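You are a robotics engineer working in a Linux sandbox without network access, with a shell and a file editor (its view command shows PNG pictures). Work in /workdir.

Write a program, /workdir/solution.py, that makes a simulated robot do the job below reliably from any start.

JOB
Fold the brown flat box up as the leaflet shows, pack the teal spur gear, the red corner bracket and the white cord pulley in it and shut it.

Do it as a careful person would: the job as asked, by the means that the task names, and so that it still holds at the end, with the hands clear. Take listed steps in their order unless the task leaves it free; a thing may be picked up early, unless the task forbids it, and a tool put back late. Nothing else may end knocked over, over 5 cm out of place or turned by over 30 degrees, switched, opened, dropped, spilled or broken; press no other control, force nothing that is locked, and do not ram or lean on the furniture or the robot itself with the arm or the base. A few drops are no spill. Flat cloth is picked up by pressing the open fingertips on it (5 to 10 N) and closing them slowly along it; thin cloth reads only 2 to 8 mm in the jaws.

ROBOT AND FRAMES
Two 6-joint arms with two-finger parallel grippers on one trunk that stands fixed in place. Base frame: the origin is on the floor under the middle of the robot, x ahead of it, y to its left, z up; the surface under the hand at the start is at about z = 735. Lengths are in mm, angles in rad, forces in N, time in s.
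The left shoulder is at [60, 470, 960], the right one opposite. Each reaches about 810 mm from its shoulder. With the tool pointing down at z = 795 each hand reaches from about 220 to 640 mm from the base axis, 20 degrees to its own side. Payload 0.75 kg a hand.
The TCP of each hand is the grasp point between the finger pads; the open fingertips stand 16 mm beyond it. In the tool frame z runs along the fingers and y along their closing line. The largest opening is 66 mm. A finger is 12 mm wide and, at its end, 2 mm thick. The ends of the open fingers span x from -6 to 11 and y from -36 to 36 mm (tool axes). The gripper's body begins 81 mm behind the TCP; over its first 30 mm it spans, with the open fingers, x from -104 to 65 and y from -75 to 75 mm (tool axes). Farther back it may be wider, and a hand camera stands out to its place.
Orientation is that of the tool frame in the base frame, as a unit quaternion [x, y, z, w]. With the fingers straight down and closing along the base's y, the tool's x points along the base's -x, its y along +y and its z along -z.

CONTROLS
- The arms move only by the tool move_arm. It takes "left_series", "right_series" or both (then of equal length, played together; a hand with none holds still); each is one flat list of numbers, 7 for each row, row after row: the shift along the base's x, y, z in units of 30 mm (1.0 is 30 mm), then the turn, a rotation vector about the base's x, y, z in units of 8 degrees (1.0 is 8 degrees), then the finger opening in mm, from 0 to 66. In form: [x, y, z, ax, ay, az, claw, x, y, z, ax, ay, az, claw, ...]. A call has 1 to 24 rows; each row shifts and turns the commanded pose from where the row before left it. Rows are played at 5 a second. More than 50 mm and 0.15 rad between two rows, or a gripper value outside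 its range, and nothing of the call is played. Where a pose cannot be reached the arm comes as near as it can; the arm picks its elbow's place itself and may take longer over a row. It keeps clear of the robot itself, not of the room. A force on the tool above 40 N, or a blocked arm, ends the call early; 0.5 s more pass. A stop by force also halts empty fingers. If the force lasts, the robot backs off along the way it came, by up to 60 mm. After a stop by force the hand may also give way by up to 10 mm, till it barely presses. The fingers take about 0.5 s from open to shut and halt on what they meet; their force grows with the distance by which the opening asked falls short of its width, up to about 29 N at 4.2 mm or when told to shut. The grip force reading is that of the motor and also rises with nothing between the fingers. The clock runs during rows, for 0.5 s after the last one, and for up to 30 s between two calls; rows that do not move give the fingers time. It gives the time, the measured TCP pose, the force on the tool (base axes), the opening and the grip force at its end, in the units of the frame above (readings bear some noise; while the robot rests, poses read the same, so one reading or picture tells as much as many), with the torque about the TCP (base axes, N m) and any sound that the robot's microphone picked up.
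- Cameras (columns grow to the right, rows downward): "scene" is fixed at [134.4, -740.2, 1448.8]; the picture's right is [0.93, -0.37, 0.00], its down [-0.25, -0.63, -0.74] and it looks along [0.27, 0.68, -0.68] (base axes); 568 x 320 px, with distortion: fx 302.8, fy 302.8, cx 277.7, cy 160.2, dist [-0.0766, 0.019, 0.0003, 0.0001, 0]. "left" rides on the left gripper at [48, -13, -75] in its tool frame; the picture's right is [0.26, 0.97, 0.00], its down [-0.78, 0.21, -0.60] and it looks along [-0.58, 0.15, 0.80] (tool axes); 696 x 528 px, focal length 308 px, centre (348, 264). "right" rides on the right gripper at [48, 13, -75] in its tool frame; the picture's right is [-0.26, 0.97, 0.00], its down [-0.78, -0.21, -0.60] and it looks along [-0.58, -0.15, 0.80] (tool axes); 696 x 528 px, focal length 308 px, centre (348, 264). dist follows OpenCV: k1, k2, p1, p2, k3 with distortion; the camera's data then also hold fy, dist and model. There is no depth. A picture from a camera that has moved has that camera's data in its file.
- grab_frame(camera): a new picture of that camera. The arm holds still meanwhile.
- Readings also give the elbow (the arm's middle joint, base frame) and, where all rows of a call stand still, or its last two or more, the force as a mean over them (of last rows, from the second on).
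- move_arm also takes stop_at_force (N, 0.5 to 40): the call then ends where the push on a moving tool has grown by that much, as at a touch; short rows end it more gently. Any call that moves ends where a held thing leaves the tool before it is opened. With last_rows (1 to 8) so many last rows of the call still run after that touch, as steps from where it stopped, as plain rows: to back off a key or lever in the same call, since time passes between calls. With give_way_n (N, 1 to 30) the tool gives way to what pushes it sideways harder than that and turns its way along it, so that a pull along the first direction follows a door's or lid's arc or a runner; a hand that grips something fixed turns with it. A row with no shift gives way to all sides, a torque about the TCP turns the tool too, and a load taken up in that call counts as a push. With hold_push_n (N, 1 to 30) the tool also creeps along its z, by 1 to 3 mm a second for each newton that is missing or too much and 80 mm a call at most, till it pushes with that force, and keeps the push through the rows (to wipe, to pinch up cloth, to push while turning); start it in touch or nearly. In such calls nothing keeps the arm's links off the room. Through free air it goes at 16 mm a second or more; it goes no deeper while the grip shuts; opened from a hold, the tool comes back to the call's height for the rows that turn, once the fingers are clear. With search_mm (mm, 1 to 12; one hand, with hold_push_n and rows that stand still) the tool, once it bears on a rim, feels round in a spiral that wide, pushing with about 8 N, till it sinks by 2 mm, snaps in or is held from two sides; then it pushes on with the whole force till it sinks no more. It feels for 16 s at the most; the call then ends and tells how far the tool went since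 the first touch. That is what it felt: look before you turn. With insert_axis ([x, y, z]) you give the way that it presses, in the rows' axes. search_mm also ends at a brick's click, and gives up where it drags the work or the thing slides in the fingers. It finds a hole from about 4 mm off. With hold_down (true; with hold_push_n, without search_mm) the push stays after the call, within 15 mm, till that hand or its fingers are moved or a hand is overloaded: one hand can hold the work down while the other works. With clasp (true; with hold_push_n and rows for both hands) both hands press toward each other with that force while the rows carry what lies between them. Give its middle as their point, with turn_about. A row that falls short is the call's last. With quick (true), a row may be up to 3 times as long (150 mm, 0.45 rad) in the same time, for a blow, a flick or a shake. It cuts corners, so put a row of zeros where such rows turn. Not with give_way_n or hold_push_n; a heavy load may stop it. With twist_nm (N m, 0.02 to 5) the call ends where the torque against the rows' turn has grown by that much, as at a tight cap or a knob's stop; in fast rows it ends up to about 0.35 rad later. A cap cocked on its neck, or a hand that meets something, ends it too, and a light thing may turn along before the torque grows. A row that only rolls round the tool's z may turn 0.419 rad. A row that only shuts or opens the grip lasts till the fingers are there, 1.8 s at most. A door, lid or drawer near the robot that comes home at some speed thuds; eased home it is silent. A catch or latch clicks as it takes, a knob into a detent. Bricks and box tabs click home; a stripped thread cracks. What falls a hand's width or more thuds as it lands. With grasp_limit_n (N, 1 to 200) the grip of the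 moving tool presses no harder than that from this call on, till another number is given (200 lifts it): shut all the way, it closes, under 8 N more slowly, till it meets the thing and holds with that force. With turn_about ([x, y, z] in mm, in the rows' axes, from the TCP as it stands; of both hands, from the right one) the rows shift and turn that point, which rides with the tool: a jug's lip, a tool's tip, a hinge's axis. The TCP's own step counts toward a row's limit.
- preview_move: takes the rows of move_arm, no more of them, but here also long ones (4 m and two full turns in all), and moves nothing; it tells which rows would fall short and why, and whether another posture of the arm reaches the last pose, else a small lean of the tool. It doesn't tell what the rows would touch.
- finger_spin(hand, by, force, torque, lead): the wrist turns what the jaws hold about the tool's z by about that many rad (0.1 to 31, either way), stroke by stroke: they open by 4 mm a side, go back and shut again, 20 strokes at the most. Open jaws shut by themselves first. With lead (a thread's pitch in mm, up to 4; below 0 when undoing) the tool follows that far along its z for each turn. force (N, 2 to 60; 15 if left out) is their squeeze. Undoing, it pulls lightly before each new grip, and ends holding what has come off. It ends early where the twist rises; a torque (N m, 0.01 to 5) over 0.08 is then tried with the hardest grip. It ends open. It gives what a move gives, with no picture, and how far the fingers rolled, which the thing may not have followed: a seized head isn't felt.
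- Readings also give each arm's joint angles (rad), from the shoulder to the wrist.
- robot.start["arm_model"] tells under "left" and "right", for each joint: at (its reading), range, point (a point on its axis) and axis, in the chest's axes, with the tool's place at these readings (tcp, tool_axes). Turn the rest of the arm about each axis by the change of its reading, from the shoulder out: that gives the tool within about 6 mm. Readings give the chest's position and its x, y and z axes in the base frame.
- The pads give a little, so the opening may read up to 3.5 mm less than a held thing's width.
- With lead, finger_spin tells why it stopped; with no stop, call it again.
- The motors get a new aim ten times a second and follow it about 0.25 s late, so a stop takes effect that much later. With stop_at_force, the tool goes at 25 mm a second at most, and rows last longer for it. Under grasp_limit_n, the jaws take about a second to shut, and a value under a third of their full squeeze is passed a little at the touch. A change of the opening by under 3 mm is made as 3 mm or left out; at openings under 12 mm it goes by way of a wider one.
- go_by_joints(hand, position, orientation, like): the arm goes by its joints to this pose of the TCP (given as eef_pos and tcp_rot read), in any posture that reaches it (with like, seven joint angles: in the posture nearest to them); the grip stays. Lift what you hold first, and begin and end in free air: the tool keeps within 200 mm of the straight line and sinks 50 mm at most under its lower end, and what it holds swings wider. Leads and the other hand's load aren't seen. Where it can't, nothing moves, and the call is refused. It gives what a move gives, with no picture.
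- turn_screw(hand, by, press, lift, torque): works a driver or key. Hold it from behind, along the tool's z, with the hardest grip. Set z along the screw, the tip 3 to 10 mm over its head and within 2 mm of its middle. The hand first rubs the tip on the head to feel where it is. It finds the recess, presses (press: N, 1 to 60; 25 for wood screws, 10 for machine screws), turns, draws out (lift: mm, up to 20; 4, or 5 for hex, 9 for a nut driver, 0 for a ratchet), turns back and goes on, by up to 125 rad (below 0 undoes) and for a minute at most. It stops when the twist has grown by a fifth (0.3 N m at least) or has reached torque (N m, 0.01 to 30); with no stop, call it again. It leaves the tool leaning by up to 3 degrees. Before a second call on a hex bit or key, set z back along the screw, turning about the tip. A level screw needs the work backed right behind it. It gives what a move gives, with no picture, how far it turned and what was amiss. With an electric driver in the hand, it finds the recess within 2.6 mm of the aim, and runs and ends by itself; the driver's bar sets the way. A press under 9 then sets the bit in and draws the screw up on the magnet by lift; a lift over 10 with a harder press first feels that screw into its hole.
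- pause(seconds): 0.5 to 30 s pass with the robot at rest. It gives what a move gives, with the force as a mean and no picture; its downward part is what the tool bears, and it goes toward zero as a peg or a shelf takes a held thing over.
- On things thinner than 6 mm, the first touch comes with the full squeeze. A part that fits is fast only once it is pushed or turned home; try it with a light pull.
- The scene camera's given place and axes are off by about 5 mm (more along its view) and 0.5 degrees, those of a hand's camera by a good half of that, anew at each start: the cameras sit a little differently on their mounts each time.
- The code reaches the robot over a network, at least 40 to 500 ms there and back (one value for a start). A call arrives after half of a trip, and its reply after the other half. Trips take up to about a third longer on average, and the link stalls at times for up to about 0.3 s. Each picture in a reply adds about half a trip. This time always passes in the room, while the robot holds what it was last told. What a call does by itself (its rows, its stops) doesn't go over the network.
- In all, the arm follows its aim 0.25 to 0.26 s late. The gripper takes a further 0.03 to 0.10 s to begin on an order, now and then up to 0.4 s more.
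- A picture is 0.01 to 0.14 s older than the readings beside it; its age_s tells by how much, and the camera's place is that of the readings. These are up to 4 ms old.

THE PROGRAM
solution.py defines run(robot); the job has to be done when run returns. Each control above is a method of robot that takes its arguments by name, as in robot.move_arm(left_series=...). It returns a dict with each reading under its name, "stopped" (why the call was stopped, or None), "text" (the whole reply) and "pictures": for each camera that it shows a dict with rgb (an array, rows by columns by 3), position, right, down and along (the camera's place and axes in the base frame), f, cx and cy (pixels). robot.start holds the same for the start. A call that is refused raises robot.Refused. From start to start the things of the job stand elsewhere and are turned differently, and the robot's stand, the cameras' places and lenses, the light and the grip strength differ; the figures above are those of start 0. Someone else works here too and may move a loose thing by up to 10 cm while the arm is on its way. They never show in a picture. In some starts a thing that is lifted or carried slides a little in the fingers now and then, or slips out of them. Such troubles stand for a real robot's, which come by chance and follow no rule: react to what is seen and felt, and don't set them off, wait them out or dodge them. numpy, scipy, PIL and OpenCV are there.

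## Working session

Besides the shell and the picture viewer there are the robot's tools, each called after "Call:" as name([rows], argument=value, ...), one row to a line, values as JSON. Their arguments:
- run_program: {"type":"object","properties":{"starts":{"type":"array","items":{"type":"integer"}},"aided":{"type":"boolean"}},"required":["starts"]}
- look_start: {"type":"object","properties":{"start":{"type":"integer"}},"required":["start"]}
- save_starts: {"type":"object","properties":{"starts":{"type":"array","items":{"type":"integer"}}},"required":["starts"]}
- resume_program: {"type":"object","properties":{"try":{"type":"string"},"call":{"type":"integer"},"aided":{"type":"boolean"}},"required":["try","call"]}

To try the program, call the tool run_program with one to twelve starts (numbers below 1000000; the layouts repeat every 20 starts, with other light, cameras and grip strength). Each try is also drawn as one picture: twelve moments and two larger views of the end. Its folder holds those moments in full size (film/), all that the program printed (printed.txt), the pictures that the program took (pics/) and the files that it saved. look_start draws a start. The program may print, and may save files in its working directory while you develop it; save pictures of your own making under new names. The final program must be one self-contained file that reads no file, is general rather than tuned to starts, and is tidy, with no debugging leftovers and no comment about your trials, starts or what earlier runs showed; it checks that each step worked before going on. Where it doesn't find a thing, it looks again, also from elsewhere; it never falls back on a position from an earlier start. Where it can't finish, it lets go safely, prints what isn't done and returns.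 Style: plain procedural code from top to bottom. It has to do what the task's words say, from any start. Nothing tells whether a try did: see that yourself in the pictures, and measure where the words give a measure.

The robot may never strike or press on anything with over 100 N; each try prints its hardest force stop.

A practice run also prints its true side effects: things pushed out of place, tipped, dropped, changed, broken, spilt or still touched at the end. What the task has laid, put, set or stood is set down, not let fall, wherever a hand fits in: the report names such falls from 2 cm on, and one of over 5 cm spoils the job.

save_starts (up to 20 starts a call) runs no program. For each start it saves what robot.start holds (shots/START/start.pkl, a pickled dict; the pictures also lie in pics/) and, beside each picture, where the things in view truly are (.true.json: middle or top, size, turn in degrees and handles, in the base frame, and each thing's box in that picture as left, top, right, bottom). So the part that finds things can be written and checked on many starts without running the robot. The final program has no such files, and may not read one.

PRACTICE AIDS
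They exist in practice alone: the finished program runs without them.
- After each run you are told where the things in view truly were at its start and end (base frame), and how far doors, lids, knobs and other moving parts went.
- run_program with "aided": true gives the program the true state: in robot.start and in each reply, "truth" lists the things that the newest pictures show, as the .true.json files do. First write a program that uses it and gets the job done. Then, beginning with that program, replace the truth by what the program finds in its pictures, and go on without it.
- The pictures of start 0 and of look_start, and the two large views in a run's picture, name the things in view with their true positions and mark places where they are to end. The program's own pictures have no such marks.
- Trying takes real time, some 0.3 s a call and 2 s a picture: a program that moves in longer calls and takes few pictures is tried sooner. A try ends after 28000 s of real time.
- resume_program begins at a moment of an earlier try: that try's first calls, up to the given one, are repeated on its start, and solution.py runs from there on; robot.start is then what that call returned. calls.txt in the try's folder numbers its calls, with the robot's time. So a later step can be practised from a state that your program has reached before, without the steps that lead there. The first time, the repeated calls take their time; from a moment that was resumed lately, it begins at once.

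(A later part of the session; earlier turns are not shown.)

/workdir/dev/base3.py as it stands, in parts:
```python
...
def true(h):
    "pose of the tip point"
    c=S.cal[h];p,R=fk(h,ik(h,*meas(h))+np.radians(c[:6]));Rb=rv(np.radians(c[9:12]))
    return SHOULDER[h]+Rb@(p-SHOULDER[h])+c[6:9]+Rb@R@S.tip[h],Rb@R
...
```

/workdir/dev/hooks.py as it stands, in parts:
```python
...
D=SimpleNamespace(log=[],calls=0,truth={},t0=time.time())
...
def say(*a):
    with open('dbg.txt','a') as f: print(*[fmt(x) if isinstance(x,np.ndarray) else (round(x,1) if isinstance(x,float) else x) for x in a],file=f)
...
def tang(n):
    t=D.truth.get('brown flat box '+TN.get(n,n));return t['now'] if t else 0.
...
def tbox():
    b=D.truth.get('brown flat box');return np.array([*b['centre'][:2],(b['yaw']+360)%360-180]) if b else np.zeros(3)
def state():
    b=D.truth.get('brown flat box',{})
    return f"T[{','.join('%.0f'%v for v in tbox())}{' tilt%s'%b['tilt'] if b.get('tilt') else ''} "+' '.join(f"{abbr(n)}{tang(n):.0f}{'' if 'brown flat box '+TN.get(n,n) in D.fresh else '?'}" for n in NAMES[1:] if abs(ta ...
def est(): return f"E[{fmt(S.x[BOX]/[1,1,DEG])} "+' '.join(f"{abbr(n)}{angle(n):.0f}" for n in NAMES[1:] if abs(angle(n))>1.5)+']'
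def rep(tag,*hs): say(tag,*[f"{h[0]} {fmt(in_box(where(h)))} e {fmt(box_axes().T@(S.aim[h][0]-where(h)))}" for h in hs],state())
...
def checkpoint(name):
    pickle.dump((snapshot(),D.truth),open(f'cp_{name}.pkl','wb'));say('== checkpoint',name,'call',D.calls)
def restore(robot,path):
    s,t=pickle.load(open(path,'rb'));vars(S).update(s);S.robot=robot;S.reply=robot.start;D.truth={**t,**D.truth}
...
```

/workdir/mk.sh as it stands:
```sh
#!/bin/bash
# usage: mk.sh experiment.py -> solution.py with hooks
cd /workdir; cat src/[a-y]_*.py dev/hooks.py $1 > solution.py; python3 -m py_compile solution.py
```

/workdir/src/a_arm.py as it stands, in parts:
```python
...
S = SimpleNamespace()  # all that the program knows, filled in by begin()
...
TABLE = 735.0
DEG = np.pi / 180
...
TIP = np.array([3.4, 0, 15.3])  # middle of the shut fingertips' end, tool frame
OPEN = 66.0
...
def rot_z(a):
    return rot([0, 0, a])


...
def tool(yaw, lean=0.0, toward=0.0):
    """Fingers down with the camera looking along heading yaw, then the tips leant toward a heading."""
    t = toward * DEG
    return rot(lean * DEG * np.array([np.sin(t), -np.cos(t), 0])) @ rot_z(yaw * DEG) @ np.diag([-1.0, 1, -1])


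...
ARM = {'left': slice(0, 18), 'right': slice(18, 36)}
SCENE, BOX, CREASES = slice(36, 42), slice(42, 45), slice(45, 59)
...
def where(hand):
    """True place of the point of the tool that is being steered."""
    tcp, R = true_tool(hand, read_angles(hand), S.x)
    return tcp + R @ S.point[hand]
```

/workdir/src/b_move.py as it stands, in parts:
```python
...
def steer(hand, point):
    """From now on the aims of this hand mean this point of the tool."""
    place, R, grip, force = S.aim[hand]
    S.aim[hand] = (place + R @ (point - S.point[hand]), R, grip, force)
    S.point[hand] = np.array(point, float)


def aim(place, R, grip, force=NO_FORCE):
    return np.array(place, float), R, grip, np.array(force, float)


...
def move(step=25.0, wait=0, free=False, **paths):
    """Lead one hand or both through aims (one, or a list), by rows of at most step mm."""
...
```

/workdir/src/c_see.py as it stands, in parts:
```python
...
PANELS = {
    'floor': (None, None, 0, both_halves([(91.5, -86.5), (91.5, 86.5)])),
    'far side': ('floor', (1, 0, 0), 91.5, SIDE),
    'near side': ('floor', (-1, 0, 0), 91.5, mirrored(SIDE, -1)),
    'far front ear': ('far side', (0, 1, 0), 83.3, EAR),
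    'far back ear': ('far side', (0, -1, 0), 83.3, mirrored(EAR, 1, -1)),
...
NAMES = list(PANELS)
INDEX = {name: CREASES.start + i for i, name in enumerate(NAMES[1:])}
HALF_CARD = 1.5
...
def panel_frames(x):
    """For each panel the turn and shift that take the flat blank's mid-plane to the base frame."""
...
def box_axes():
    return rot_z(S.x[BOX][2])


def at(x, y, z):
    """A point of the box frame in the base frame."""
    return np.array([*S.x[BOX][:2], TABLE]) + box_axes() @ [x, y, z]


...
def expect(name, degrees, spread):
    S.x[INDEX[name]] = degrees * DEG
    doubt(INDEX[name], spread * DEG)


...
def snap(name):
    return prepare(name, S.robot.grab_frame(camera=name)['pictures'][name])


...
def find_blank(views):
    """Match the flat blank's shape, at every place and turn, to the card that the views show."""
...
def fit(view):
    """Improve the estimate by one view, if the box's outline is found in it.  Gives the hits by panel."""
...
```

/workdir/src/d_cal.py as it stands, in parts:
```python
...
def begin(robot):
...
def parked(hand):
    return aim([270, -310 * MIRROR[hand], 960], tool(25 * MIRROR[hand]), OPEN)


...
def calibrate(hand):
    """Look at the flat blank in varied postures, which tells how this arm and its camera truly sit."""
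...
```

View /workdir/tmp/s.png

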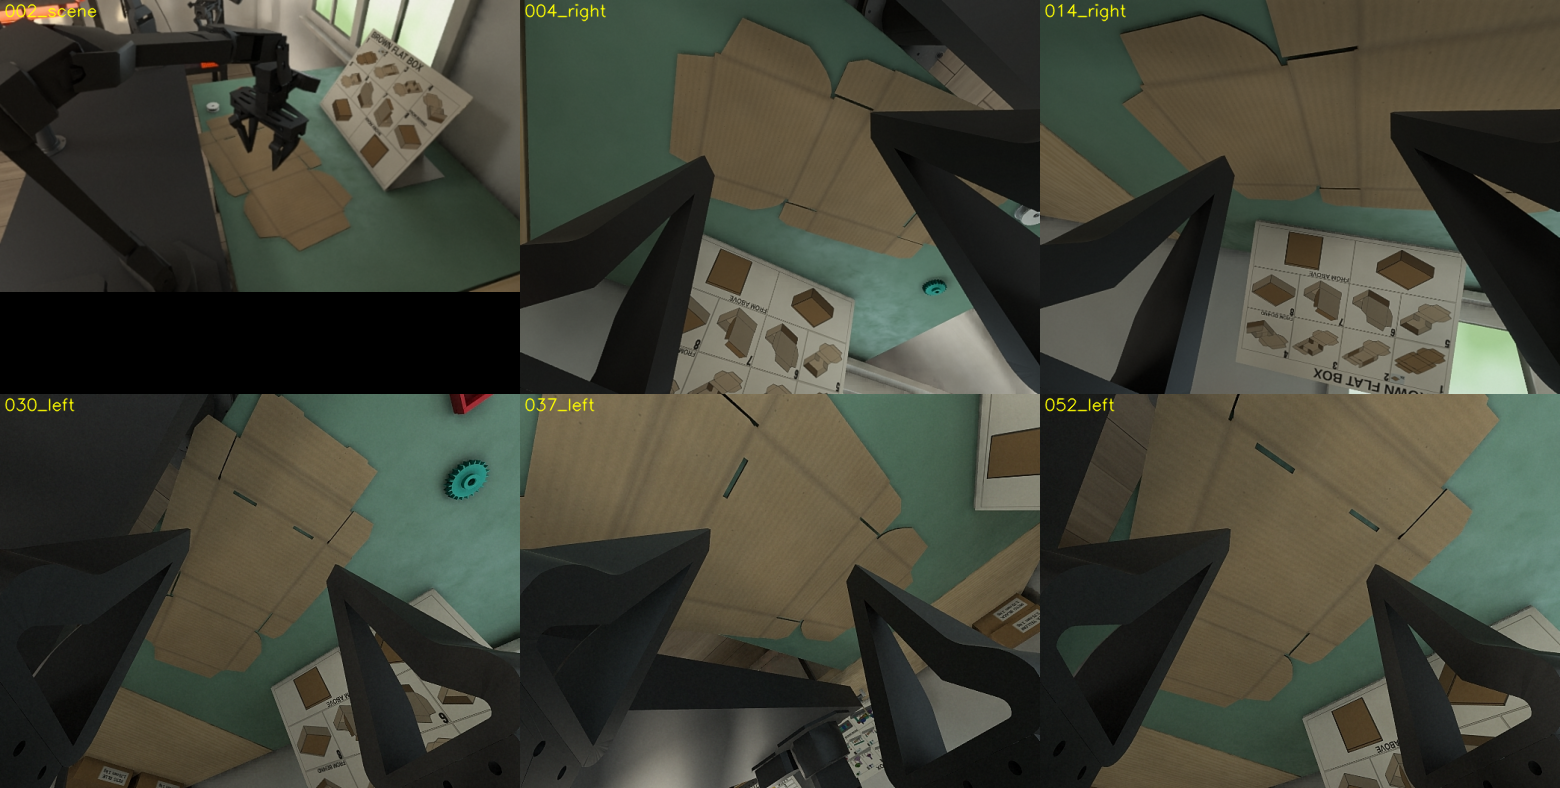

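```bash
cd /workdir; cat > dev/lay.py <<'E'
import json,glob,numpy as np
for n in range(20):
    T={}
    for f in glob.glob(f'shots/{n}/pics/*.true.json'):
        d=json.load(open(f))
        for t in (d if isinstance(d,list) else d.get('things',d)): T[t['name']]=t
    b=T['brown flat box'];c=np.array(b['centre'][:2]);yaw=(b['yaw']+360)%360-180;a=np.radians(yaw);R=np.array([[np.cos(a),-np.sin(a)],[np.sin(a),np.cos(a)]])
    s=f"{n:2d} box {c[0]:.0f},{c[1]:.0f},{yaw:.0f} "
    for k in ('teal spur gear','red corner bracket','white cord pulley'):
        if k in T:
            p=np.array(T[k]['centre'][:2]);q=R.T@(p-c);s+=f"| {k.split()[-1][:4]} {p[0]:.0f},{p[1]:.0f} ({q[0]:.0f},{q[1]:.0f}) "
    for k in T:
        if not k.startswith(('brown','teal','red c','white c')): s+=f"| {k[:12]} {T[k]['centre'][0]:.0f},{T[k]['centre'][1]:.0f},{T[k].get('yaw',0):.0f}"
    print(s)
E
python3 dev/lay.py
```

```text
 0 box 399,-103,2 | gear 566,233 (179,330) | brac 398,203 (10,306) | pull 473,208 (85,308) 
 1 box 395,-16,-27 | gear 349,333 (-199,290) | brac 526,231 (5,280) | pull 376,248 (-137,227) 
 2 box 450,-174,-3 | gear 376,187 (-93,357) | brac 464,91 (0,265) | pull 568,148 (101,328) 
 3 box 394,-111,18 | gear 310,184 (11,307) | brac 501,269 (219,328) | pull 514,100 (179,164) 
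 4 box 474,-172,-20 | gear 355,204 (-240,313) | brac 306,21 (-224,124) | pull 537,82 (-28,260) 
 5 box 438,-76,-1 | gear 458,176 (16,252) | pull 593,210 (150,289) 
 6 box 468,-201,-1 | gear 446,144 (-28,345) | brac 332,23 (-140,222) | pull 577,158 (103,361) 
 7 box 448,-131,-3 | gear 629,121 (168,261) | brac 435,132 (-27,262) | pull 323,256 (-145,380) 
 8 box 497,-9,6 | gear 295,-21 (-202,9) | brac 291,161 (-187,191) | pull 663,177 (185,168) 
 9 box 346,-61,-5 | gear 264,234 (-107,287) | brac 381,215 (11,278) | pull 456,172 (89,242) 
10 box 340,-31,12 | gear 476,249 (191,246) | brac 373,292 (99,309) | pull 249,208 (-39,253) 
11 box 416,-62,-32 | gear 484,189 (-75,249) | brac 310,229 (-244,191) | pull 400,186 (-145,202) 
12 box 406,-68,-13 | gear 505,209 (34,292) | brac 608,279 (119,384) | pull 377,234 (-96,288) 
13 box 414,-66,-36 | gear 417,180 (-142,201) | brac 404,273 (-207,268) | pull 273,159 (-246,99) 
14 box 342,-94,1 | gear 551,82 (212,172) | brac 461,141 (123,233) | pull 349,231 (13,325) 
15 box 463,-79,10 | gear 342,183 (-74,279) | brac 540,184 (121,246) | pull 416,157 (-5,241) 
16 box 454,-75,8 | gear 466,289 (63,359) | brac 612,173 (191,224) | pull 297,248 (-111,342) 
17 box 413,-158,-29 | gear 469,140 (-95,288) | brac 257,184 (-302,223) | pull 305,79 (-209,155) 
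18 box 432,-192,-28 | gear 441,99 (-129,261) | brac 297,-15 (-202,93) | pull 309,160 (-274,253) 
19 box 406,-127,-1 | gear 422,232 (10,359) | brac 352,127 (-58,253) | pull 448,118 (38,246) 
```

```bash
cd /workdir
cat > src/e_fold.py <<'E'
# ---------------------------------------------------------------- hands on the card

YIELD = 190.0  # N mm at which a full-length crease gives
ELASTIC = 19.0  # degrees by which a crease springs back
UP = np.array([0.0, 0, 1])


def box_tool(yaw, lean=0.0, toward=0.0):
    return box_axes() @ tool(yaw, lean, toward)


def go_to(hand, target, height=130):
    """Travel to an aim through free air, no lower than this height over the table on the way."""
    steer(hand, TIP)
    place, R, grip, _ = S.aim[hand]
    z = max(TABLE + height, min(place[2], target[0][2]))
    path = [aim([*place[:2], max(z, place[2])], R, grip), aim([*target[0][:2], max(z, target[0][2])], *target[1:3])]
    return move(free=True, **{hand: path + [target]})


def withdraw(hand):
    go_to(hand, parked(hand))


def hold(hand, x, y, R, force):
    """Press the box's floor on the table with the shut fingertips."""
    low = 3 + 5.3 * abs(R[2, 0]) + 2 * abs(R[2, 1])
    go_to(hand, aim(at(x, y, low + 12), R, 0))
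    move(step=4, **{hand: [aim(at(x, y, low), R, 0), aim(at(x, y, low), R, 0, -force * UP)]})


def ease(hand):
    """Stop pressing."""
    move(**{hand: aim(*S.aim[hand][:3])})


def raise_edge(hand, holder, name, side, edge, yaw, push, top):
    """Tip a flat panel up by the friction of one open finger that pushes on its edge."""
    out = np.array(PANELS[name][1], float)
    crease = at(*(out * PANELS[name][2] + side * abs(out[::-1][[1, 2, 0]]) + HALF_CARD * UP))
    length = edge - PANELS[name][2]
    R = box_tool(yaw, 5, np.arctan2(-out[1], -out[0]) / DEG)
    out = box_axes() @ out
    finger = TIP + [0, np.sign(R[:, 1] @ out) * OPEN / 2, 0]
    rim = crease + length * out - UP
    go_to(hand, aim(rim + 6 * out + 12 * UP - R @ (finger - TIP), R, OPEN))
    steer(hand, finger)
    move(step=3, **{hand: [aim(rim + 4.5 * out, R, OPEN), aim(rim + 4.5 * out, R, OPEN, -3 * UP)]})
    first = min(5, push)
    move(step=2, **{hand: [aim(rim, R, OPEN, -first * out - 3 * UP), aim(rim, R, OPEN, -first * out)]})
    rep('land', hand)
    held = S.aim[holder]
    for a in np.arange(3, top + 1, 3):
        along, across = out * np.cos(a * DEG) + UP * np.sin(a * DEG), UP * np.cos(a * DEG) - out * np.sin(a * DEG)
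        force = across * YIELD / length * min(1, a / ELASTIC) - along * min(push, first + 0.7 * a)
        move(step=6, **{hand: aim(crease + length * along - across, R, OPEN, force),
                        holder: aim(*held[:3], held[3] - force * [0.5, 0.5, 0])})
        rep(a, hand)
        if (where(hand) - crease) @ along < length - 9:
            break
    move(**{hand: aim(where(hand) + 4 * out, R, OPEN), holder: held})
    return a


def riding(name, degrees, point, R):
    """Place and axes of something that rides with a panel, given on the flat blank."""
    x = S.x.copy()
    x[INDEX[name]] = degrees * DEG
    turn, shift = panel_frames(x)[name]
    return turn @ [*point, 0] + shift, turn @ R


def astride(pointing, face):
    """Tool axes on the flat blank: the fingers point along a heading and close across the card."""
    z, y = rot_z(pointing * DEG)[:, 0], face * UP
    return np.array([np.cross(y, z), y, z]).T


def bend(hand, name, point, R, start, end):
    """With the fingers astride a panel: pinch it, fold it beyond the angle wanted, let it spring back, let go."""
    move(wait=3, **{hand: aim(*riding(name, start, point, R), 0)})
    rep('pinched', hand)
    over = end + ELASTIC
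    move(step=8, wait=1, **{hand: [aim(*riding(name, a, point, R), 0) for a in np.linspace(start, over, int((over - start) / 5) + 2)]})
    rep('over', hand)
    move(step=8, **{hand: [aim(*riding(name, a, point, R), 0) for a in np.linspace(over, end, 5)[1:]]})
    place, R = riding(name, end, point, R)
    move(wait=2, **{hand: aim(place, R, 18)})
    move(step=15, **{hand: aim(place - 45 * R[:, 2], R, 18)})
    expect(name, end, 4)


def fold_side(name, hand, holder):
    m = PANELS[name][1][0]
    hold(holder, -30 * m, -55 * m, box_tool(-85 * m, 28, -85 * m), 28)
    raise_edge(hand, holder, name, -62 * m, 144.5, 90 * m, 13, 48)
    rep('lifted', hand)
    steer(hand, TIP)
    R, out = box_tool(90 * m), box_axes()[:, 0] * m
    path = [aim(at(m * (152 - 33), -62 * m, 40), R, OPEN), aim(at(m * (150 - 33), -62 * m, 10), R, OPEN)]
    for a, z, grip in ((30, 14, 66), (45, 24, 66), (60, 30, 56), (75, 30, 36), (88, 26, 16)):
        path.append(aim(at(m * (93 + 53 * np.cos(a * DEG) - grip / 2), -62 * m, z), R, grip, -out * 4 * (a > 30)))
    move(step=6, **{hand: path})
    rep('pushed', hand)
    point, R = (116 * m, -62 * m), astride(90 + 90 * m, 1)
    move(wait=3, **{hand: aim(*riding(name, 90, point, R), 0)})
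    ease(holder)
    withdraw(holder)
    bend(hand, name, point, R, 90, 90)
    rep('bent', hand)


E
cat > dev/x2.py <<'E'
def main(robot):
    begin(robot)
    move(free=True,left=parked('left'),right=parked('right'))
    v=snap('scene');b=find_blank([v]);S.x[BOX]=b[1:];say(b[0],est(),state());fit(v)
    D.verbose=False
    for h in ('right','left'):
        say(calibrate(h));move(free=True,**{h:parked(h)})
        c=S.x[ARM[h]];say(h,c[:6]/DEG,c[6:9],c[9:12]/DEG,c[12:15],c[15:]/DEG,est())
    D.verbose=True
    snap('scene')
    checkpoint('cal')
    fold_side('far side','right','left')
    withdraw('right');snap('scene')
    checkpoint('far')
    fold_side('near side','left','right')
    withdraw('left');snap('scene')
    checkpoint('near')
E
./mk.sh dev/x2.py
```

```text
(no output)
```

Call:
run_program(starts=[12], aided=true)

```text
start 12: the program ran to its end; ended at 167 s after 98 calls; force stops 0; side effects: none; picture: runs/020_start12/film.png
truly, at the start (base frame, mm): brown flat box middle [406.0, -68.0, 736.0], turned 167.0 degrees; teal spur gear middle [505.0, 209.0, 743.0], turned -57.0 degrees; brown flat box inside top [405.0, -69.0, 738.0], turned 167.0 degrees; red corner bracket middle [608.0, 279.0, 743.0], turned 165.0 degrees; white cord pulley middle [377.0, 234.0, 743.0], turned 77.0 degrees; brown flat box right side middle [291.0, -41.0, 736.0], turned to 0.0 degrees (shut 90.0, open 0.0); brown flat box right front ear middle [316.0, 68.0, 736.0], turned to -0.0 degrees (shut 90.0, open 0.0); brown flat box front wall middle [431.0, 43.0, 736.0], turned to -0.0 degrees (shut 90.0, open 0.0); brown flat box right back ear middle [265.0, -151.0, 736.0], turned to 0.0 degrees (shut 90.0, open 0.0); brown flat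 box wall top middle [438.0, 72.0, 736.0], turned to -0.0 degrees (shut 90.0, open 0.0); brown flat box back wall middle [380.0, -178.0, 736.0], turned to -0.0 degrees (shut 90.0, open 0.0); brown flat box inner wall middle [444.0, 100.0, 736.0], turned to -0.0 degrees (shut 90.0, open 0.0); brown flat box left side middle [521.0, -94.0, 736.0], turned to 0.0 degrees (shut 90.0, open 0.0); brown flat box left front ear middle [546.0, 15.0, 736.0], turned to -0.0 degrees (shut 90.0, open 0.0); brown flat box left back ear middle [496.0, -204.0, 736.0], turned to 0.0 degrees (shut 90.0, open 0.0); brown flat box right lid wing middle [250.0, -263.0, 736.0], turned to 0.0 degrees (shut 90.0, open 0.0)
truly, at the end (base frame, mm): brown flat box middle [387.0, -61.0, 737.0], turned 168.0 degrees; teal spur gear middle [505.0, 209.0, 743.0], turned -57.0 degrees; brown flat box inside top [386.0, -63.0, 738.0], turned 168.0 degrees; red corner bracket middle [608.0, 279.0, 743.0], turned 165.0 degrees; white cord pulley middle [377.0, 234.0, 743.0], turned 77.0 degrees; brown flat box right lid wing middle [233.0, -258.0, 737.0], turned to 0.1 degrees (shut 90.0, open 0.0); brown flat box lid middle [339.0, -277.0, 736.0], turned to 0.0 degrees (shut 90.0, open 0.0); brown flat box lid flap middle [317.0, -378.0, 737.0], turned to 0.0 degrees (shut 90.0, open 0.0); brown flat box right back ear middle [247.0, -146.0, 737.0], turned to 0.2 degrees (shut 90.0, open 0.0); brown flat box back wall middle [362.0, -172.0, 736.0], turned to -0.0 degrees (shut 90.0, open 0.0); brown flat box left lid wing middle [444.0, -304.0, 737.0], turned to 0.0 degrees (shut 90.0, open 0.0); brown flat box left back ear middle [467.0, -194.0, 758.0], turned to 0.0 degrees (shut 90.0, open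 0.0); brown flat box right front ear middle [296.0, 74.0, 737.0], turned to 0.0 degrees (shut 90.0, open 0.0); brown flat box inner wall middle [424.0, 107.0, 737.0], turned to -0.0 degrees (shut 90.0, open 0.0); brown flat box right side middle [271.0, -36.0, 737.0], turned to 0.0 degrees (shut 90.0, open 0.0); brown flat box wall top middle [417.0, 79.0, 737.0], turned to -0.0 degrees (shut 90.0, open 0.0)
truly, parts that move: brown flat box right side turns from 90 (shut) to 0 (open) degrees: 0 at the start, 0 to 0.2 on the way, 0 at the end; brown flat box right front ear turns from 90 (shut) to 0 (open) degrees: -0 at the start, -0 to -0 on the way, 0 at the end; brown flat box front wall turns from 90 (shut) to 0 (open) degrees: -0 at the start, -0 to -0 on the way, 0 at the end; brown flat box right back ear turns from 90 (shut) to 0 (open) degrees: 0 at the start, 0 to 0.2 on the way, 0.2 at the end; brown flat box wall top turns from 90 (shut) to 0 (open) degrees: -0 at the start, -0 to -0 on the way, -0 at the end; brown flat box back wall turns from 90 (shut) to 0 (open) degrees: -0 at the start, -0 to 0.2 on the way, -0 at the end; brown flat box inner wall turns from 90 (shut) to 0 (open) degrees: -0 at the start, -0 to -0 on the way, -0 at the end; brown flat box left side turns from 90 (shut) to 0 (open) degrees: 0 at the start, 0 to 107.4 on the way, 54.6 at the end
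```

```bash
cd /workdir; cat $(ls -d runs/* | tail -1)/dbg.txt
```

```text
3311.3 E[410.0,-80.0,-15.0 ] T[406,-68,-13 ]
 fit#0 scene ok 272 / 280 E[409.7,-76.6,-13.2 ] T[406,-68,-13 ]
True
right -0.2,-0.3,-0.7,-0.4,-0.0,1.8 -1.3,-3.5,0.0 0.1,0.5,-0.0 -3.9,1.5,6.3 -0.1,0.0,0.0 E[410.4,-74.8,-13.2 ]
True
left -0.1,0.3,-0.3,0.9,-0.8,-4.3 1.3,-3.1,-0.9 -0.1,-0.2,0.0 0.6,1.8,-2.7 0.2,0.1,0.2 E[409.4,-73.3,-13.2 ]
== checkpoint cal call 45
  ! 48 None left hand out of reach, approached as far as the arm can: row 13 (row 13: joint 2 at its end (1 is at the shoulder); short by 8.0 mm and 0.017 rad)
land r 144.1,-61.6,2.3 e 0.4,-0.4,-1.8 T[406,-68,-13 ]
3 r 143.9,-61.9,4.1 e 0.6,-0.1,-0.8 T[406,-68,-13 FS2]
6 r 143.6,-62.1,6.2 e 0.8,0.1,-0.2 T[406,-68,-13 FS4]
9 r 143.1,-62.1,8.3 e 0.9,0.1,0.5 T[406,-68,-13 FS7]
12 r 142.6,-62.4,10.8 e 0.9,0.4,0.8 T[406,-68,-13 FS9]
15 r 142.3,-62.6,13.5 e 0.7,0.6,0.8 T[406,-68,-13 FS13]
18 r 141.7,-62.9,15.9 e 0.5,0.9,1.0 T[405,-68,-13 FS15]
21 r 140.5,-63.0,19.4 e 0.8,1.0,0.1 T[405,-68,-13 FS19]
24 r 139.5,-63.1,22.4 e 0.9,1.1,-0.2 T[405,-68,-13 FS23]
27 r 138.6,-63.3,23.7 e 0.6,1.3,0.9 T[405,-68,-13 FS24]
30 r 137.3,-63.4,26.4 e 0.6,1.4,0.8 T[405,-68,-13 FS28]
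33 r 135.5,-63.3,30.0 e 1.0,1.3,-0.5 T[405,-68,-13 FS32]
36 r 134.3,-63.6,31.7 e 0.7,1.6,0.2 T[405,-68,-13 FS34]
39 r 132.3,-63.4,34.4 e 1.0,1.4,-0.3 T[405,-68,-13 FS38]
42 r 131.1,-63.6,36.0 e 0.4,1.6,0.2 T[405,-68,-13 FS40]
45 r 129.4,-64.0,38.1 e 0.3,2.0,0.2 T[405,-68,-13 FS43]
48 r 127.7,-63.8,40.0 e 0.0,1.8,0.2 T[405,-69,-13 FS46]
lifted r 131.2,-64.7,37.4 e 0.5,0.8,2.7 T[405,-69,-13 FS19]
pushed r 89.3,-62.6,30.9 e -2.4,0.6,-4.9 T[405,-69,-13 FS81]
pinched r 92.0,-61.9,29.3 e -0.5,-0.1,-3.3 T[406,-68,-13 FS88]
over r 84.0,-60.5,28.4 e -0.5,-1.5,-3.7 T[407,-68,-13 FS107]
bent r 91.1,-60.9,71.3 e 0.4,-1.1,-0.3 T[385,-63,-12 FS55]
== checkpoint far call 80
land l -127.5,66.4,7.3 e -17.0,-4.4,-6.8 T[386,-62,-12 FS55]
3 l -120.3,66.8,17.0 e -24.2,-4.8,-13.7 T[386,-62,-12 FS55]
lifted l -119.6,65.1,25.5 e -4.8,1.7,-8.5 T[386,-62,-12 FS55]
pushed l -69.8,64.8,35.6 e -17.0,-2.8,-9.6 T[386,-62,-12 FS55]
pinched l -85.9,56.3,47.2 e -5.6,5.7,-21.2 T[387,-61,-12 FS55]
over l -80.0,58.9,32.0 e -3.5,3.1,-7.4 T[387,-61,-12 FS55]
bent l -86.9,58.1,81.0 e -4.6,3.9,-10.0 T[387,-61,-12 FS55]
== checkpoint near call 98
real 167 calls 98
```

```bash
cd /workdir
cat >> dev/hooks.py <<'E'
def cheat():
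    "estimate := truth + gauge offset"
    S.x[BOX]=(tbox()+D.gauge)*[1,1,DEG]
    for n in NAMES[1:]: S.x[INDEX[n]]=tang(n)*DEG
D.gauge=np.array([3.4,-5.3,0])
E
cat > dev/x3.py <<'E'
def main(robot):
    restore(robot,'/workdir/runs/020_start12/cp_far.pkl');cheat()
    hold('left',-50,-10,box_tool(-70,32,-70),28)
    crease=at(91.5,-20,1.5);out=box_axes()[:,0];R=box_tool(0)
    def pt(a,f=1,r=43):
        al,ac=out*np.cos(a*DEG)+UP*np.sin(a*DEG),UP*np.cos(a*DEG)-out*np.sin(a*DEG)
        return aim(crease+r*al-ac*(1.5+5.3*abs(np.sin(a*DEG))),R,0,ac*f*10*max(0,a-tang('far side0'))/r)
    go_to('right',aim(at(150,-20,30),R,0))
    held=S.aim['left']
    for top,wait in ((105,0),(105,20),(125,0),(145,0),(160,0),(175,0)):
        rest=tang('far side');D.truth['brown flat box far side0']={'now':rest}
        def arc(a0,a1):
            P=[pt(a) for a in np.linspace(a0,a1,int(abs(a1-a0)/8)+2)]
            for p in P:
                a=None
            move(step=8,wait=1,right=P,left=[aim(*held[:3],held[3]-p[3]*[.5,.5,0]) for p in P])
        arc(rest-15,top);rep(('top',top),'right');say(np.array(S.reply['right_wrist_force']),S.aim['right'][3])
        if wait: S.reply=robot.pause(seconds=wait)
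        D.truth['brown flat box far side0']={'now':.585*(top-13)}
        arc(top,.585*(top-13)-20);rep('rest','right')
    ease('left');withdraw('left');withdraw('right');snap('scene');say(state())
E
./mk.sh dev/x3.py
```

```text
(no output)
```

Call:
resume_program(try="runs/020_start12", call=80, aided=true)

```text
start 12: the program ran to its end; ended at 225 s after 23 calls; force stops 1, the hardest at 52 N; side effects: none; picture: runs/021_start12/film.png
truly, at the start (base frame, mm): brown flat box middle [406.0, -68.0, 736.0], turned 167.0 degrees; teal spur gear middle [505.0, 209.0, 743.0], turned -57.0 degrees; brown flat box inside top [405.0, -69.0, 738.0], turned 167.0 degrees; red corner bracket middle [608.0, 279.0, 743.0], turned 165.0 degrees; white cord pulley middle [377.0, 234.0, 743.0], turned 77.0 degrees; brown flat box right side middle [291.0, -41.0, 736.0], turned to 0.0 degrees (shut 90.0, open 0.0); brown flat box right front ear middle [316.0, 68.0, 736.0], turned to -0.0 degrees (shut 90.0, open 0.0); brown flat box front wall middle [431.0, 43.0, 736.0], turned to -0.0 degrees (shut 90.0, open 0.0); brown flat box right back ear middle [265.0, -151.0, 736.0], turned to 0.0 degrees (shut 90.0, open 0.0); brown flat box wall top middle [438.0, 72.0, 736.0], turned to -0.0 degrees (shut 90.0, open 0.0); brown flat box back wall middle [380.0, -178.0, 736.0], turned to -0.0 degrees (shut 90.0, open 0.0); brown flat box inner wall middle [444.0, 100.0, 736.0], turned to -0.0 degrees (shut 90.0, open 0.0); brown flat box left side middle [521.0, -94.0, 736.0], turned to 0.0 degrees (shut 90.0, open 0.0); brown flat box left front ear middle [546.0, 15.0, 736.0], turned to -0.0 degrees (shut 90.0, open 0.0); brown flat box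 left back ear middle [496.0, -204.0, 736.0], turned to 0.0 degrees (shut 90.0, open 0.0); brown flat box right lid wing middle [250.0, -263.0, 736.0], turned to 0.0 degrees (shut 90.0, open 0.0)
truly, at the end (base frame, mm): brown flat box middle [389.0, -62.0, 737.0], turned 168.0 degrees; teal spur gear middle [505.0, 209.0, 743.0], turned -57.0 degrees; brown flat box inside top [389.0, -63.0, 738.0], turned 168.0 degrees; red corner bracket middle [608.0, 279.0, 743.0], turned 165.0 degrees; white cord pulley middle [377.0, 234.0, 743.0], turned 77.0 degrees; brown flat box right lid wing middle [237.0, -259.0, 737.0], turned to 0.1 degrees (shut 90.0, open 0.0); brown flat box lid middle [343.0, -278.0, 737.0], turned to -0.0 degrees (shut 90.0, open 0.0); brown flat box lid flap middle [321.0, -379.0, 737.0], turned to 0.0 degrees (shut 90.0, open 0.0); brown flat box right back ear middle [250.0, -147.0, 737.0], turned to 0.2 degrees (shut 90.0, open 0.0); brown flat box back wall middle [366.0, -172.0, 737.0], turned to 0.0 degrees (shut 90.0, open 0.0); brown flat box left lid wing middle [447.0, -304.0, 737.0], turned to 0.0 degrees (shut 90.0, open 0.0); brown flat box left back ear middle [477.0, -196.0, 750.0], turned to -0.3 degrees (shut 90.0, open 0.0); brown flat box right front ear middle [298.0, 73.0, 737.0], turned to 0.0 degrees (shut 90.0, open 0.0); brown flat box inner wall middle [426.0, 107.0, 737.0], turned to -0.0 degrees (shut 90.0, open 0.0); brown flat box right side middle [274.0, -37.0, 737.0], turned to 0.2 degrees (shut 90.0, open 0.0); brown flat box wall top middle [419.0, 78.0, 737.0], turned to -0.0 degrees (shut 90.0, open 0.0)
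truly, parts that move: brown flat box right side turns from 90 (shut) to 0 (open) degrees: 0 at the start, 0 to 0.2 on the way, 0.2 at the end; brown flat box right front ear turns from 90 (shut) to 0 (open) degrees: -0 at the start, -0 to -0 on the way, 0 at the end; brown flat box front wall turns from 90 (shut) to 0 (open) degrees: -0 at the start, -0 to -0 on the way, 0 at the end; brown flat box right back ear turns from 90 (shut) to 0 (open) degrees: 0 at the start, 0 to 0.2 on the way, 0.2 at the end; brown flat box wall top turns from 90 (shut) to 0 (open) degrees: -0 at the start, -0 to -0 on the way, -0 at the end; brown flat box back wall turns from 90 (shut) to 0 (open) degrees: -0 at the start, -0 to 0.2 on the way, 0 at the end; brown flat box inner wall turns from 90 (shut) to 0 (open) degrees: -0 at the start, -0 to -0 on the way, -0 at the end; brown flat box left side turns from 90 (shut) to 0 (open) degrees: 0 at the start, 0 to 135.4 on the way, 31.1 at the end
```

```bash
cd /workdir; cat $(ls -d runs/* | tail -1)/dbg.txt
```

```text
('top', 105) r 60.8,-8.3,41.0 e 25.9,-11.7,3.8 T[385,-63,-12 FS135 FFE-2 FBE-2]
10.0,4.8,-0.4 -11.1,2.4,-3.0
rest r 132.3,-19.6,24.9 e -2.6,-0.4,-3.1 T[385,-64,-12 FS23]
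('top', 105) r 20.6,3.7,28.4 e 66.2,-23.7,16.4 T[385,-64,-12 FS32]
8.2,8.7,-4.6 -18.1,3.8,-4.9
rest r 129.0,-19.1,22.5 e 0.7,-0.9,-0.7 T[387,-64,-12 FS22]
('top', 125) r 15.5,-3.5,20.1 e 56.1,-16.5,19.9 T[387,-64,-12 FS31]
14.5,10.7,0.6 -19.1,4.1,-13.7
rest r 125.7,-19.4,27.9 e -0.3,-0.6,0.6 T[387,-64,-12 FS31]
('top', 145) r 17.0,-6.8,16.2 e 41.8,-13.2,13.7 T[387,-64,-12 FS31]
10.4,5.9,8.9 -14.9,3.2,-21.8
rest r 119.4,-20.2,33.3 e 0.3,0.2,1.1 T[387,-64,-12 FS31]
('top', 160) r 18.7,-15.4,4.9 e 33.5,-4.6,14.4 T[387,-64,-12 FS31]
8.7,5.8,32.0 -10.0,2.1,-28.2
rest r 114.3,-19.8,37.4 e 0.5,-0.2,0.8 T[387,-64,-12 FS31]
  ! 18 stopped in row 10 (right hand): the force on the tool passed its limit at 52 N (the readings are from after the stop) (hand on the other arm); the commanded pose is now the measured one stops so far: 1, the hardest at 52 N stopped in row 10 (right hand): the force on the tool passed its limit at 52 N (the readings are from after the stop) (hand on the other arm); the commanded pose i
('top', 175) r 19.5,-16.6,5.3 e 0.0,0.0,0.0 T[387,-64,-12 FS31]
0.7,1.5,0.4 0.0,0.0,0.0
  ! 19 None stops so far: 1, the hardest at 52 N
rest r 112.3,-14.7,46.5 e -3.1,-5.3,-5.2 T[390,-62,-12 FS31]
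  ! 20 None stops so far: 1, the hardest at 52 N
  ! 21 None stops so far: 1, the hardest at 52 N
  ! 22 None stops so far: 1, the hardest at 52 N
T[389,-62,-12 FS31?]
real 214 calls 23
```

```bash
cd /workdir; cat > dev/x3.py <<'E'
def regrip(name,hand,holder):
    m=1;cheat()
    hold(holder, -30 * m, -55 * m, box_tool(-85 * m, 28, -85 * m), 28)
    R, out = box_tool(90 * m), box_axes()[:, 0] * m
    go_to(hand,aim(at(m * (152 - 33), -62 * m, 60), R, OPEN))
    path = [aim(at(m * (150 - 33), -62 * m, 10), R, OPEN)]
    for a, z, grip in ((30, 14, 66), (45, 24, 66), (60, 30, 56), (75, 28, 36), (88, 24, 16)):
        path.append(aim(at(m * (93 + 53 * np.cos(a * DEG) - grip / 2), -62 * m, z), R, grip, -out * 3 * (a > 30)))
    move(step=6, **{hand: path})
    point, R = (114 * m, -62 * m), astride(90 + 90 * m, 1)
    move(wait=3, **{hand: aim(*riding(name, 90, point, R), 0)})
    ease(holder);withdraw(holder);rep('pinched',hand)
    return point,R
def main(robot):
    restore(robot,'/workdir/runs/020_start12/cp_far.pkl');name='far side'
    point,R=regrip(name,'right','left')
    def turn(a0,a1): move(step=8, wait=1, right= [aim(*riding(name, a, point, R), 0) for a in np.linspace(a0,a1, int(abs(a1-a0) / 5) + 2)])
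    for top,wait in ((107,0),(107,5),(107,25),(130,0),(130,10)):
        turn(90,top);rep(('top',top,wait),'right');say('  tq',np.array(S.reply['right_ft_torque'])*100,S.reply['time_s'])
        if wait: S.reply=robot.pause(seconds=wait)
        turn(top,90)
        place,RR=riding(name,90,point,R)
        move(wait=3,right=aim(place,RR,66));rep('open','right');S.reply=robot.pause(seconds=3);rep('3s later','right')
        cheat()
        if tang(name)<66:
            move(right=aim(place+60*UP,RR,66));snap('scene');rep('free','right');point,R=regrip(name,'right','left')
        else:
            hold('left', -30, -55, box_tool(-85, 28, -85), 28)
            move(wait=3,right=aim(*riding(name,90,point,R),0));ease('left');withdraw('left')
E
./mk.sh dev/x3.py
```

```text
(no output)
```

Call:
resume_program(try="runs/020_start12", call=80, aided=true)

```text
start 12: the program ran to its end; ended at 365 s after 67 calls; force stops 0; side effects: order box left side is still touched; picture: runs/022_start12/film.png
truly, at the start (base frame, mm): brown flat box middle [406.0, -68.0, 736.0], turned 167.0 degrees; teal spur gear middle [505.0, 209.0, 743.0], turned -57.0 degrees; brown flat box inside top [405.0, -69.0, 738.0], turned 167.0 degrees; red corner bracket middle [608.0, 279.0, 743.0], turned 165.0 degrees; white cord pulley middle [377.0, 234.0, 743.0], turned 77.0 degrees; brown flat box right side middle [291.0, -41.0, 736.0], turned to 0.0 degrees (shut 90.0, open 0.0); brown flat box right front ear middle [316.0, 68.0, 736.0], turned to -0.0 degrees (shut 90.0, open 0.0); brown flat box front wall middle [431.0, 43.0, 736.0], turned to -0.0 degrees (shut 90.0, open 0.0); brown flat box right back ear middle [265.0, -151.0, 736.0], turned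 to 0.0 degrees (shut 90.0, open 0.0); brown flat box wall top middle [438.0, 72.0, 736.0], turned to -0.0 degrees (shut 90.0, open 0.0); brown flat box back wall middle [380.0, -178.0, 736.0], turned to -0.0 degrees (shut 90.0, open 0.0); brown flat box inner wall middle [444.0, 100.0, 736.0], turned to -0.0 degrees (shut 90.0, open 0.0); brown flat box left side middle [521.0, -94.0, 736.0], turned to 0.0 degrees (shut 90.0, open 0.0); brown flat box left front ear middle [546.0, 15.0, 736.0], turned to -0.0 degrees (shut 90.0, open 0.0); brown flat box left back ear middle [496.0, -204.0, 736.0], turned to 0.0 degrees (shut 90.0, open 0.0); brown flat box right lid wing middle [250.0, -263.0, 736.0], turned to 0.0 degrees (shut 90.0, open 0.0)
truly, at the end (base frame, mm): brown flat box middle [329.0, -66.0, 737.0], turned 173.0 degrees; teal spur gear middle [505.0, 209.0, 743.0], turned -57.0 degrees; brown flat box inside top [329.0, -68.0, 738.0], turned 173.0 degrees; red corner bracket middle [608.0, 279.0, 743.0], turned 165.0 degrees; white cord pulley middle [377.0, 234.0, 743.0], turned 77.0 degrees; brown flat box left back ear middle [406.0, -189.0, 763.0], turned to 0.0 degrees (shut 90.0, open 0.0); brown flat box left side middle [420.0, -78.0, 763.0], turned to 89.5 degrees (shut 90.0, open 0.0); brown flat box back wall middle [315.0, -179.0, 737.0], turned to -0.0 degrees (shut 90.0, open 0.0); brown flat box left front ear middle [434.0, 34.0, 763.0], turned to -0.0 degrees (shut 90.0, open 0.0); brown flat box left lid wing middle [408.0, -302.0, 737.0], turned to 0.0 degrees (shut 90.0, open 0.0); brown flat box lid middle [302.0, -286.0, 736.0], turned to 0.0 degrees (shut 90.0, open 0.0); brown flat box front wall middle [343.0, 46.0, 737.0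], turned to 0.2 degrees (shut 90.0, open 0.0); brown flat box right back ear middle [198.0, -163.0, 737.0], turned to 0.3 degrees (shut 90.0, open 0.0); brown flat box right side middle [212.0, -52.0, 737.0], turned to 0.5 degrees (shut 90.0, open 0.0); brown flat box wall top middle [347.0, 76.0, 737.0], turned to -0.0 degrees (shut 90.0, open 0.0); brown flat box inner wall middle [350.0, 105.0, 737.0], turned to -0.0 degrees (shut 90.0, open 0.0)
truly, parts that move: brown flat box right side turns from 90 (shut) to 0 (open) degrees: 0 at the start, 0 to 0.5 on the way, 0.5 at the end; brown flat box right front ear turns from 90 (shut) to 0 (open) degrees: -0 at the start, -0 to 0.2 on the way, 0.2 at the end; brown flat box front wall turns from 90 (shut) to 0 (open) degrees: -0 at the start, -0 to 0.3 on the way, 0.2 at the end; brown flat box right back ear turns from 90 (shut) to 0 (open) degrees: 0 at the start, 0 to 0.3 on the way, 0.3 at the end; brown flat box wall top turns from 90 (shut) to 0 (open) degrees: -0 at the start, -0 to -0 on the way, -0 at the end; brown flat box back wall turns from 90 (shut) to 0 (open) degrees: -0 at the start, -0.1 to 0.3 on the way, -0 at the end; brown flat box inner wall turns from 90 (shut) to 0 (open) degrees: -0 at the start, -0 to -0 on the way, -0 at the end; brown flat box left side turns from 90 (shut) to 0 (open) degrees: 0 at the start, 0 to 129.7 on the way, 89.5 at the end
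```

```bash
cd /workdir; cat $(ls -d runs/* | tail -1)/dbg.txt
```

```text
pinched r 91.8,-59.3,26.2 e -0.3,-2.7,-2.2 T[385,-64,-12 FS89]
('top', 107, 0) r 84.7,-60.8,25.4 e 0.2,-1.2,-2.4 T[384,-66,-12 FS106]
  tq -14.0,25.0,-6.0 151.4
open r 90.3,-61.0,26.4 e 1.2,-1.0,-2.4 T[368,-63,-11 FS57]
3s later r 90.4,-60.9,26.5 e 1.1,-1.1,-2.5 T[368,-63,-11 FS57]
free r 105.8,-58.7,84.3 e 1.3,-1.7,-0.3 T[368,-63,-11 FS57]
pinched r 91.7,-60.8,25.5 e -0.2,-1.2,-1.5 T[368,-63,-11 FS89]
('top', 107, 5) r 84.3,-60.6,25.1 e 0.6,-1.4,-2.1 T[367,-63,-11 FS105]
  tq 10.0,24.0,-1.0 188.8
open r 89.1,-63.0,25.2 e 2.4,1.0,-1.2 T[352,-62,-10 FS60]
3s later r 89.4,-62.6,25.5 e 2.1,0.6,-1.5 T[352,-62,-10 FS60]
free r 105.0,-61.1,84.9 e 1.4,-0.7,-0.9 T[352,-62,-10 FS60]
pinched r 91.5,-61.4,26.2 e -0.0,-0.6,-2.2 T[352,-62,-10 FS89]
('top', 107, 25) r 83.2,-60.7,25.3 e 1.7,-1.3,-2.3 T[350,-62,-10 FS105]
  tq -11.0,22.0,-5.0 230.9
open r 90.2,-61.9,26.0 e 1.3,-0.1,-2.0 T[337,-60,-9 FS61]
3s later r 90.1,-61.8,26.1 e 1.4,-0.2,-2.1 T[337,-60,-9 FS61]
free r 104.3,-62.5,86.3 e 1.2,-0.7,-2.3 T[337,-60,-9 FS61]
pinched r 91.4,-60.8,26.8 e 0.1,-1.2,-2.8 T[337,-62,-9 FS89]
('top', 130, 0) r 75.2,-61.7,21.6 e 1.9,-0.3,-2.8 T[335,-63,-9 FS129]
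  tq 3.0,22.0,-3.0 294.2
open r 91.6,-60.3,26.6 e -0.1,-1.7,-2.6 T[332,-63,-8 FS68]
3s later r 91.3,-60.5,26.5 e 0.2,-1.5,-2.5 T[332,-63,-8 FS68]
('top', 130, 10) r 75.7,-61.9,21.7 e 1.3,-0.1,-3.0 T[331,-65,-8 FS129]
  tq 5.0,19.0,-4.0 325.0
open r 91.1,-61.3,27.2 e 0.4,-0.7,-3.2 T[330,-65,-7 FS77]
3s later r 91.0,-61.4,27.2 e 0.5,-0.6,-3.2 T[330,-65,-7 FS77]
real 241 calls 67
```

```bash
cd /workdir
python3 - <<'E'
s=open('/workdir/src/e_fold.py').read()
s=s.replace("""    over = end + ELASTIC
""","""    over = 140
""").replace("""    rep('over', hand)
""","""    S.reply = S.robot.pause(seconds=10)
    rep('over', hand); say(np.array(S.reply[hand+'_ft_torque'])*100); snap('scene')
""").replace("aim(place, R, 18)","aim(place, R, 50)").replace("aim(place - 45 * R[:, 2], R, 18)","aim(place - 45 * R[:, 2], R, 50)")
s=s.replace("        rep(a, hand)\n","        if a%12==0: rep(a, hand)\n").replace("    move(**{hand: aim(where(hand) + 4 * out, R, OPEN), holder: held})","    S.reply = S.robot.pause(seconds=10);rep('held',hand)\n    move(**{hand: aim(where(hand) + 4 * out, R, OPEN), holder: held})")
s=s.replace("box_tool(-85 * m, 28, -85 * m)","box_tool(-85 * m, 33, -75 * m)").replace("(116 * m, -62 * m)","(120 * m, -62 * m)").replace("(88, 26, 16)","(88, 28, 16)")
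open('/workdir/src/e_fold.py','w').write(s)
E
cat > dev/x2.py <<'E'
def main(robot):
    begin(robot)
    move(free=True,left=parked('left'),right=parked('right'))
    D.verbose=False
    v=snap('scene');b=find_blank([v]);S.x[BOX]=b[1:];say(b[0],est(),state());fit(v)
    for h in ('right','left'):
        r=calibrate(h);move(free=True,**{h:parked(h)})
        c=S.x[ARM[h]];say(r,h,c[:6]/DEG,c[6:9],c[9:12]/DEG,c[12:15],c[15:]/DEG,est())
    D.verbose=True
    snap('scene')
    checkpoint('cal')
    fold_side('far side','right','left')
    withdraw('right');snap('scene')
    checkpoint('far')
E
./mk.sh dev/x2.py
```

```text
(no output)
```

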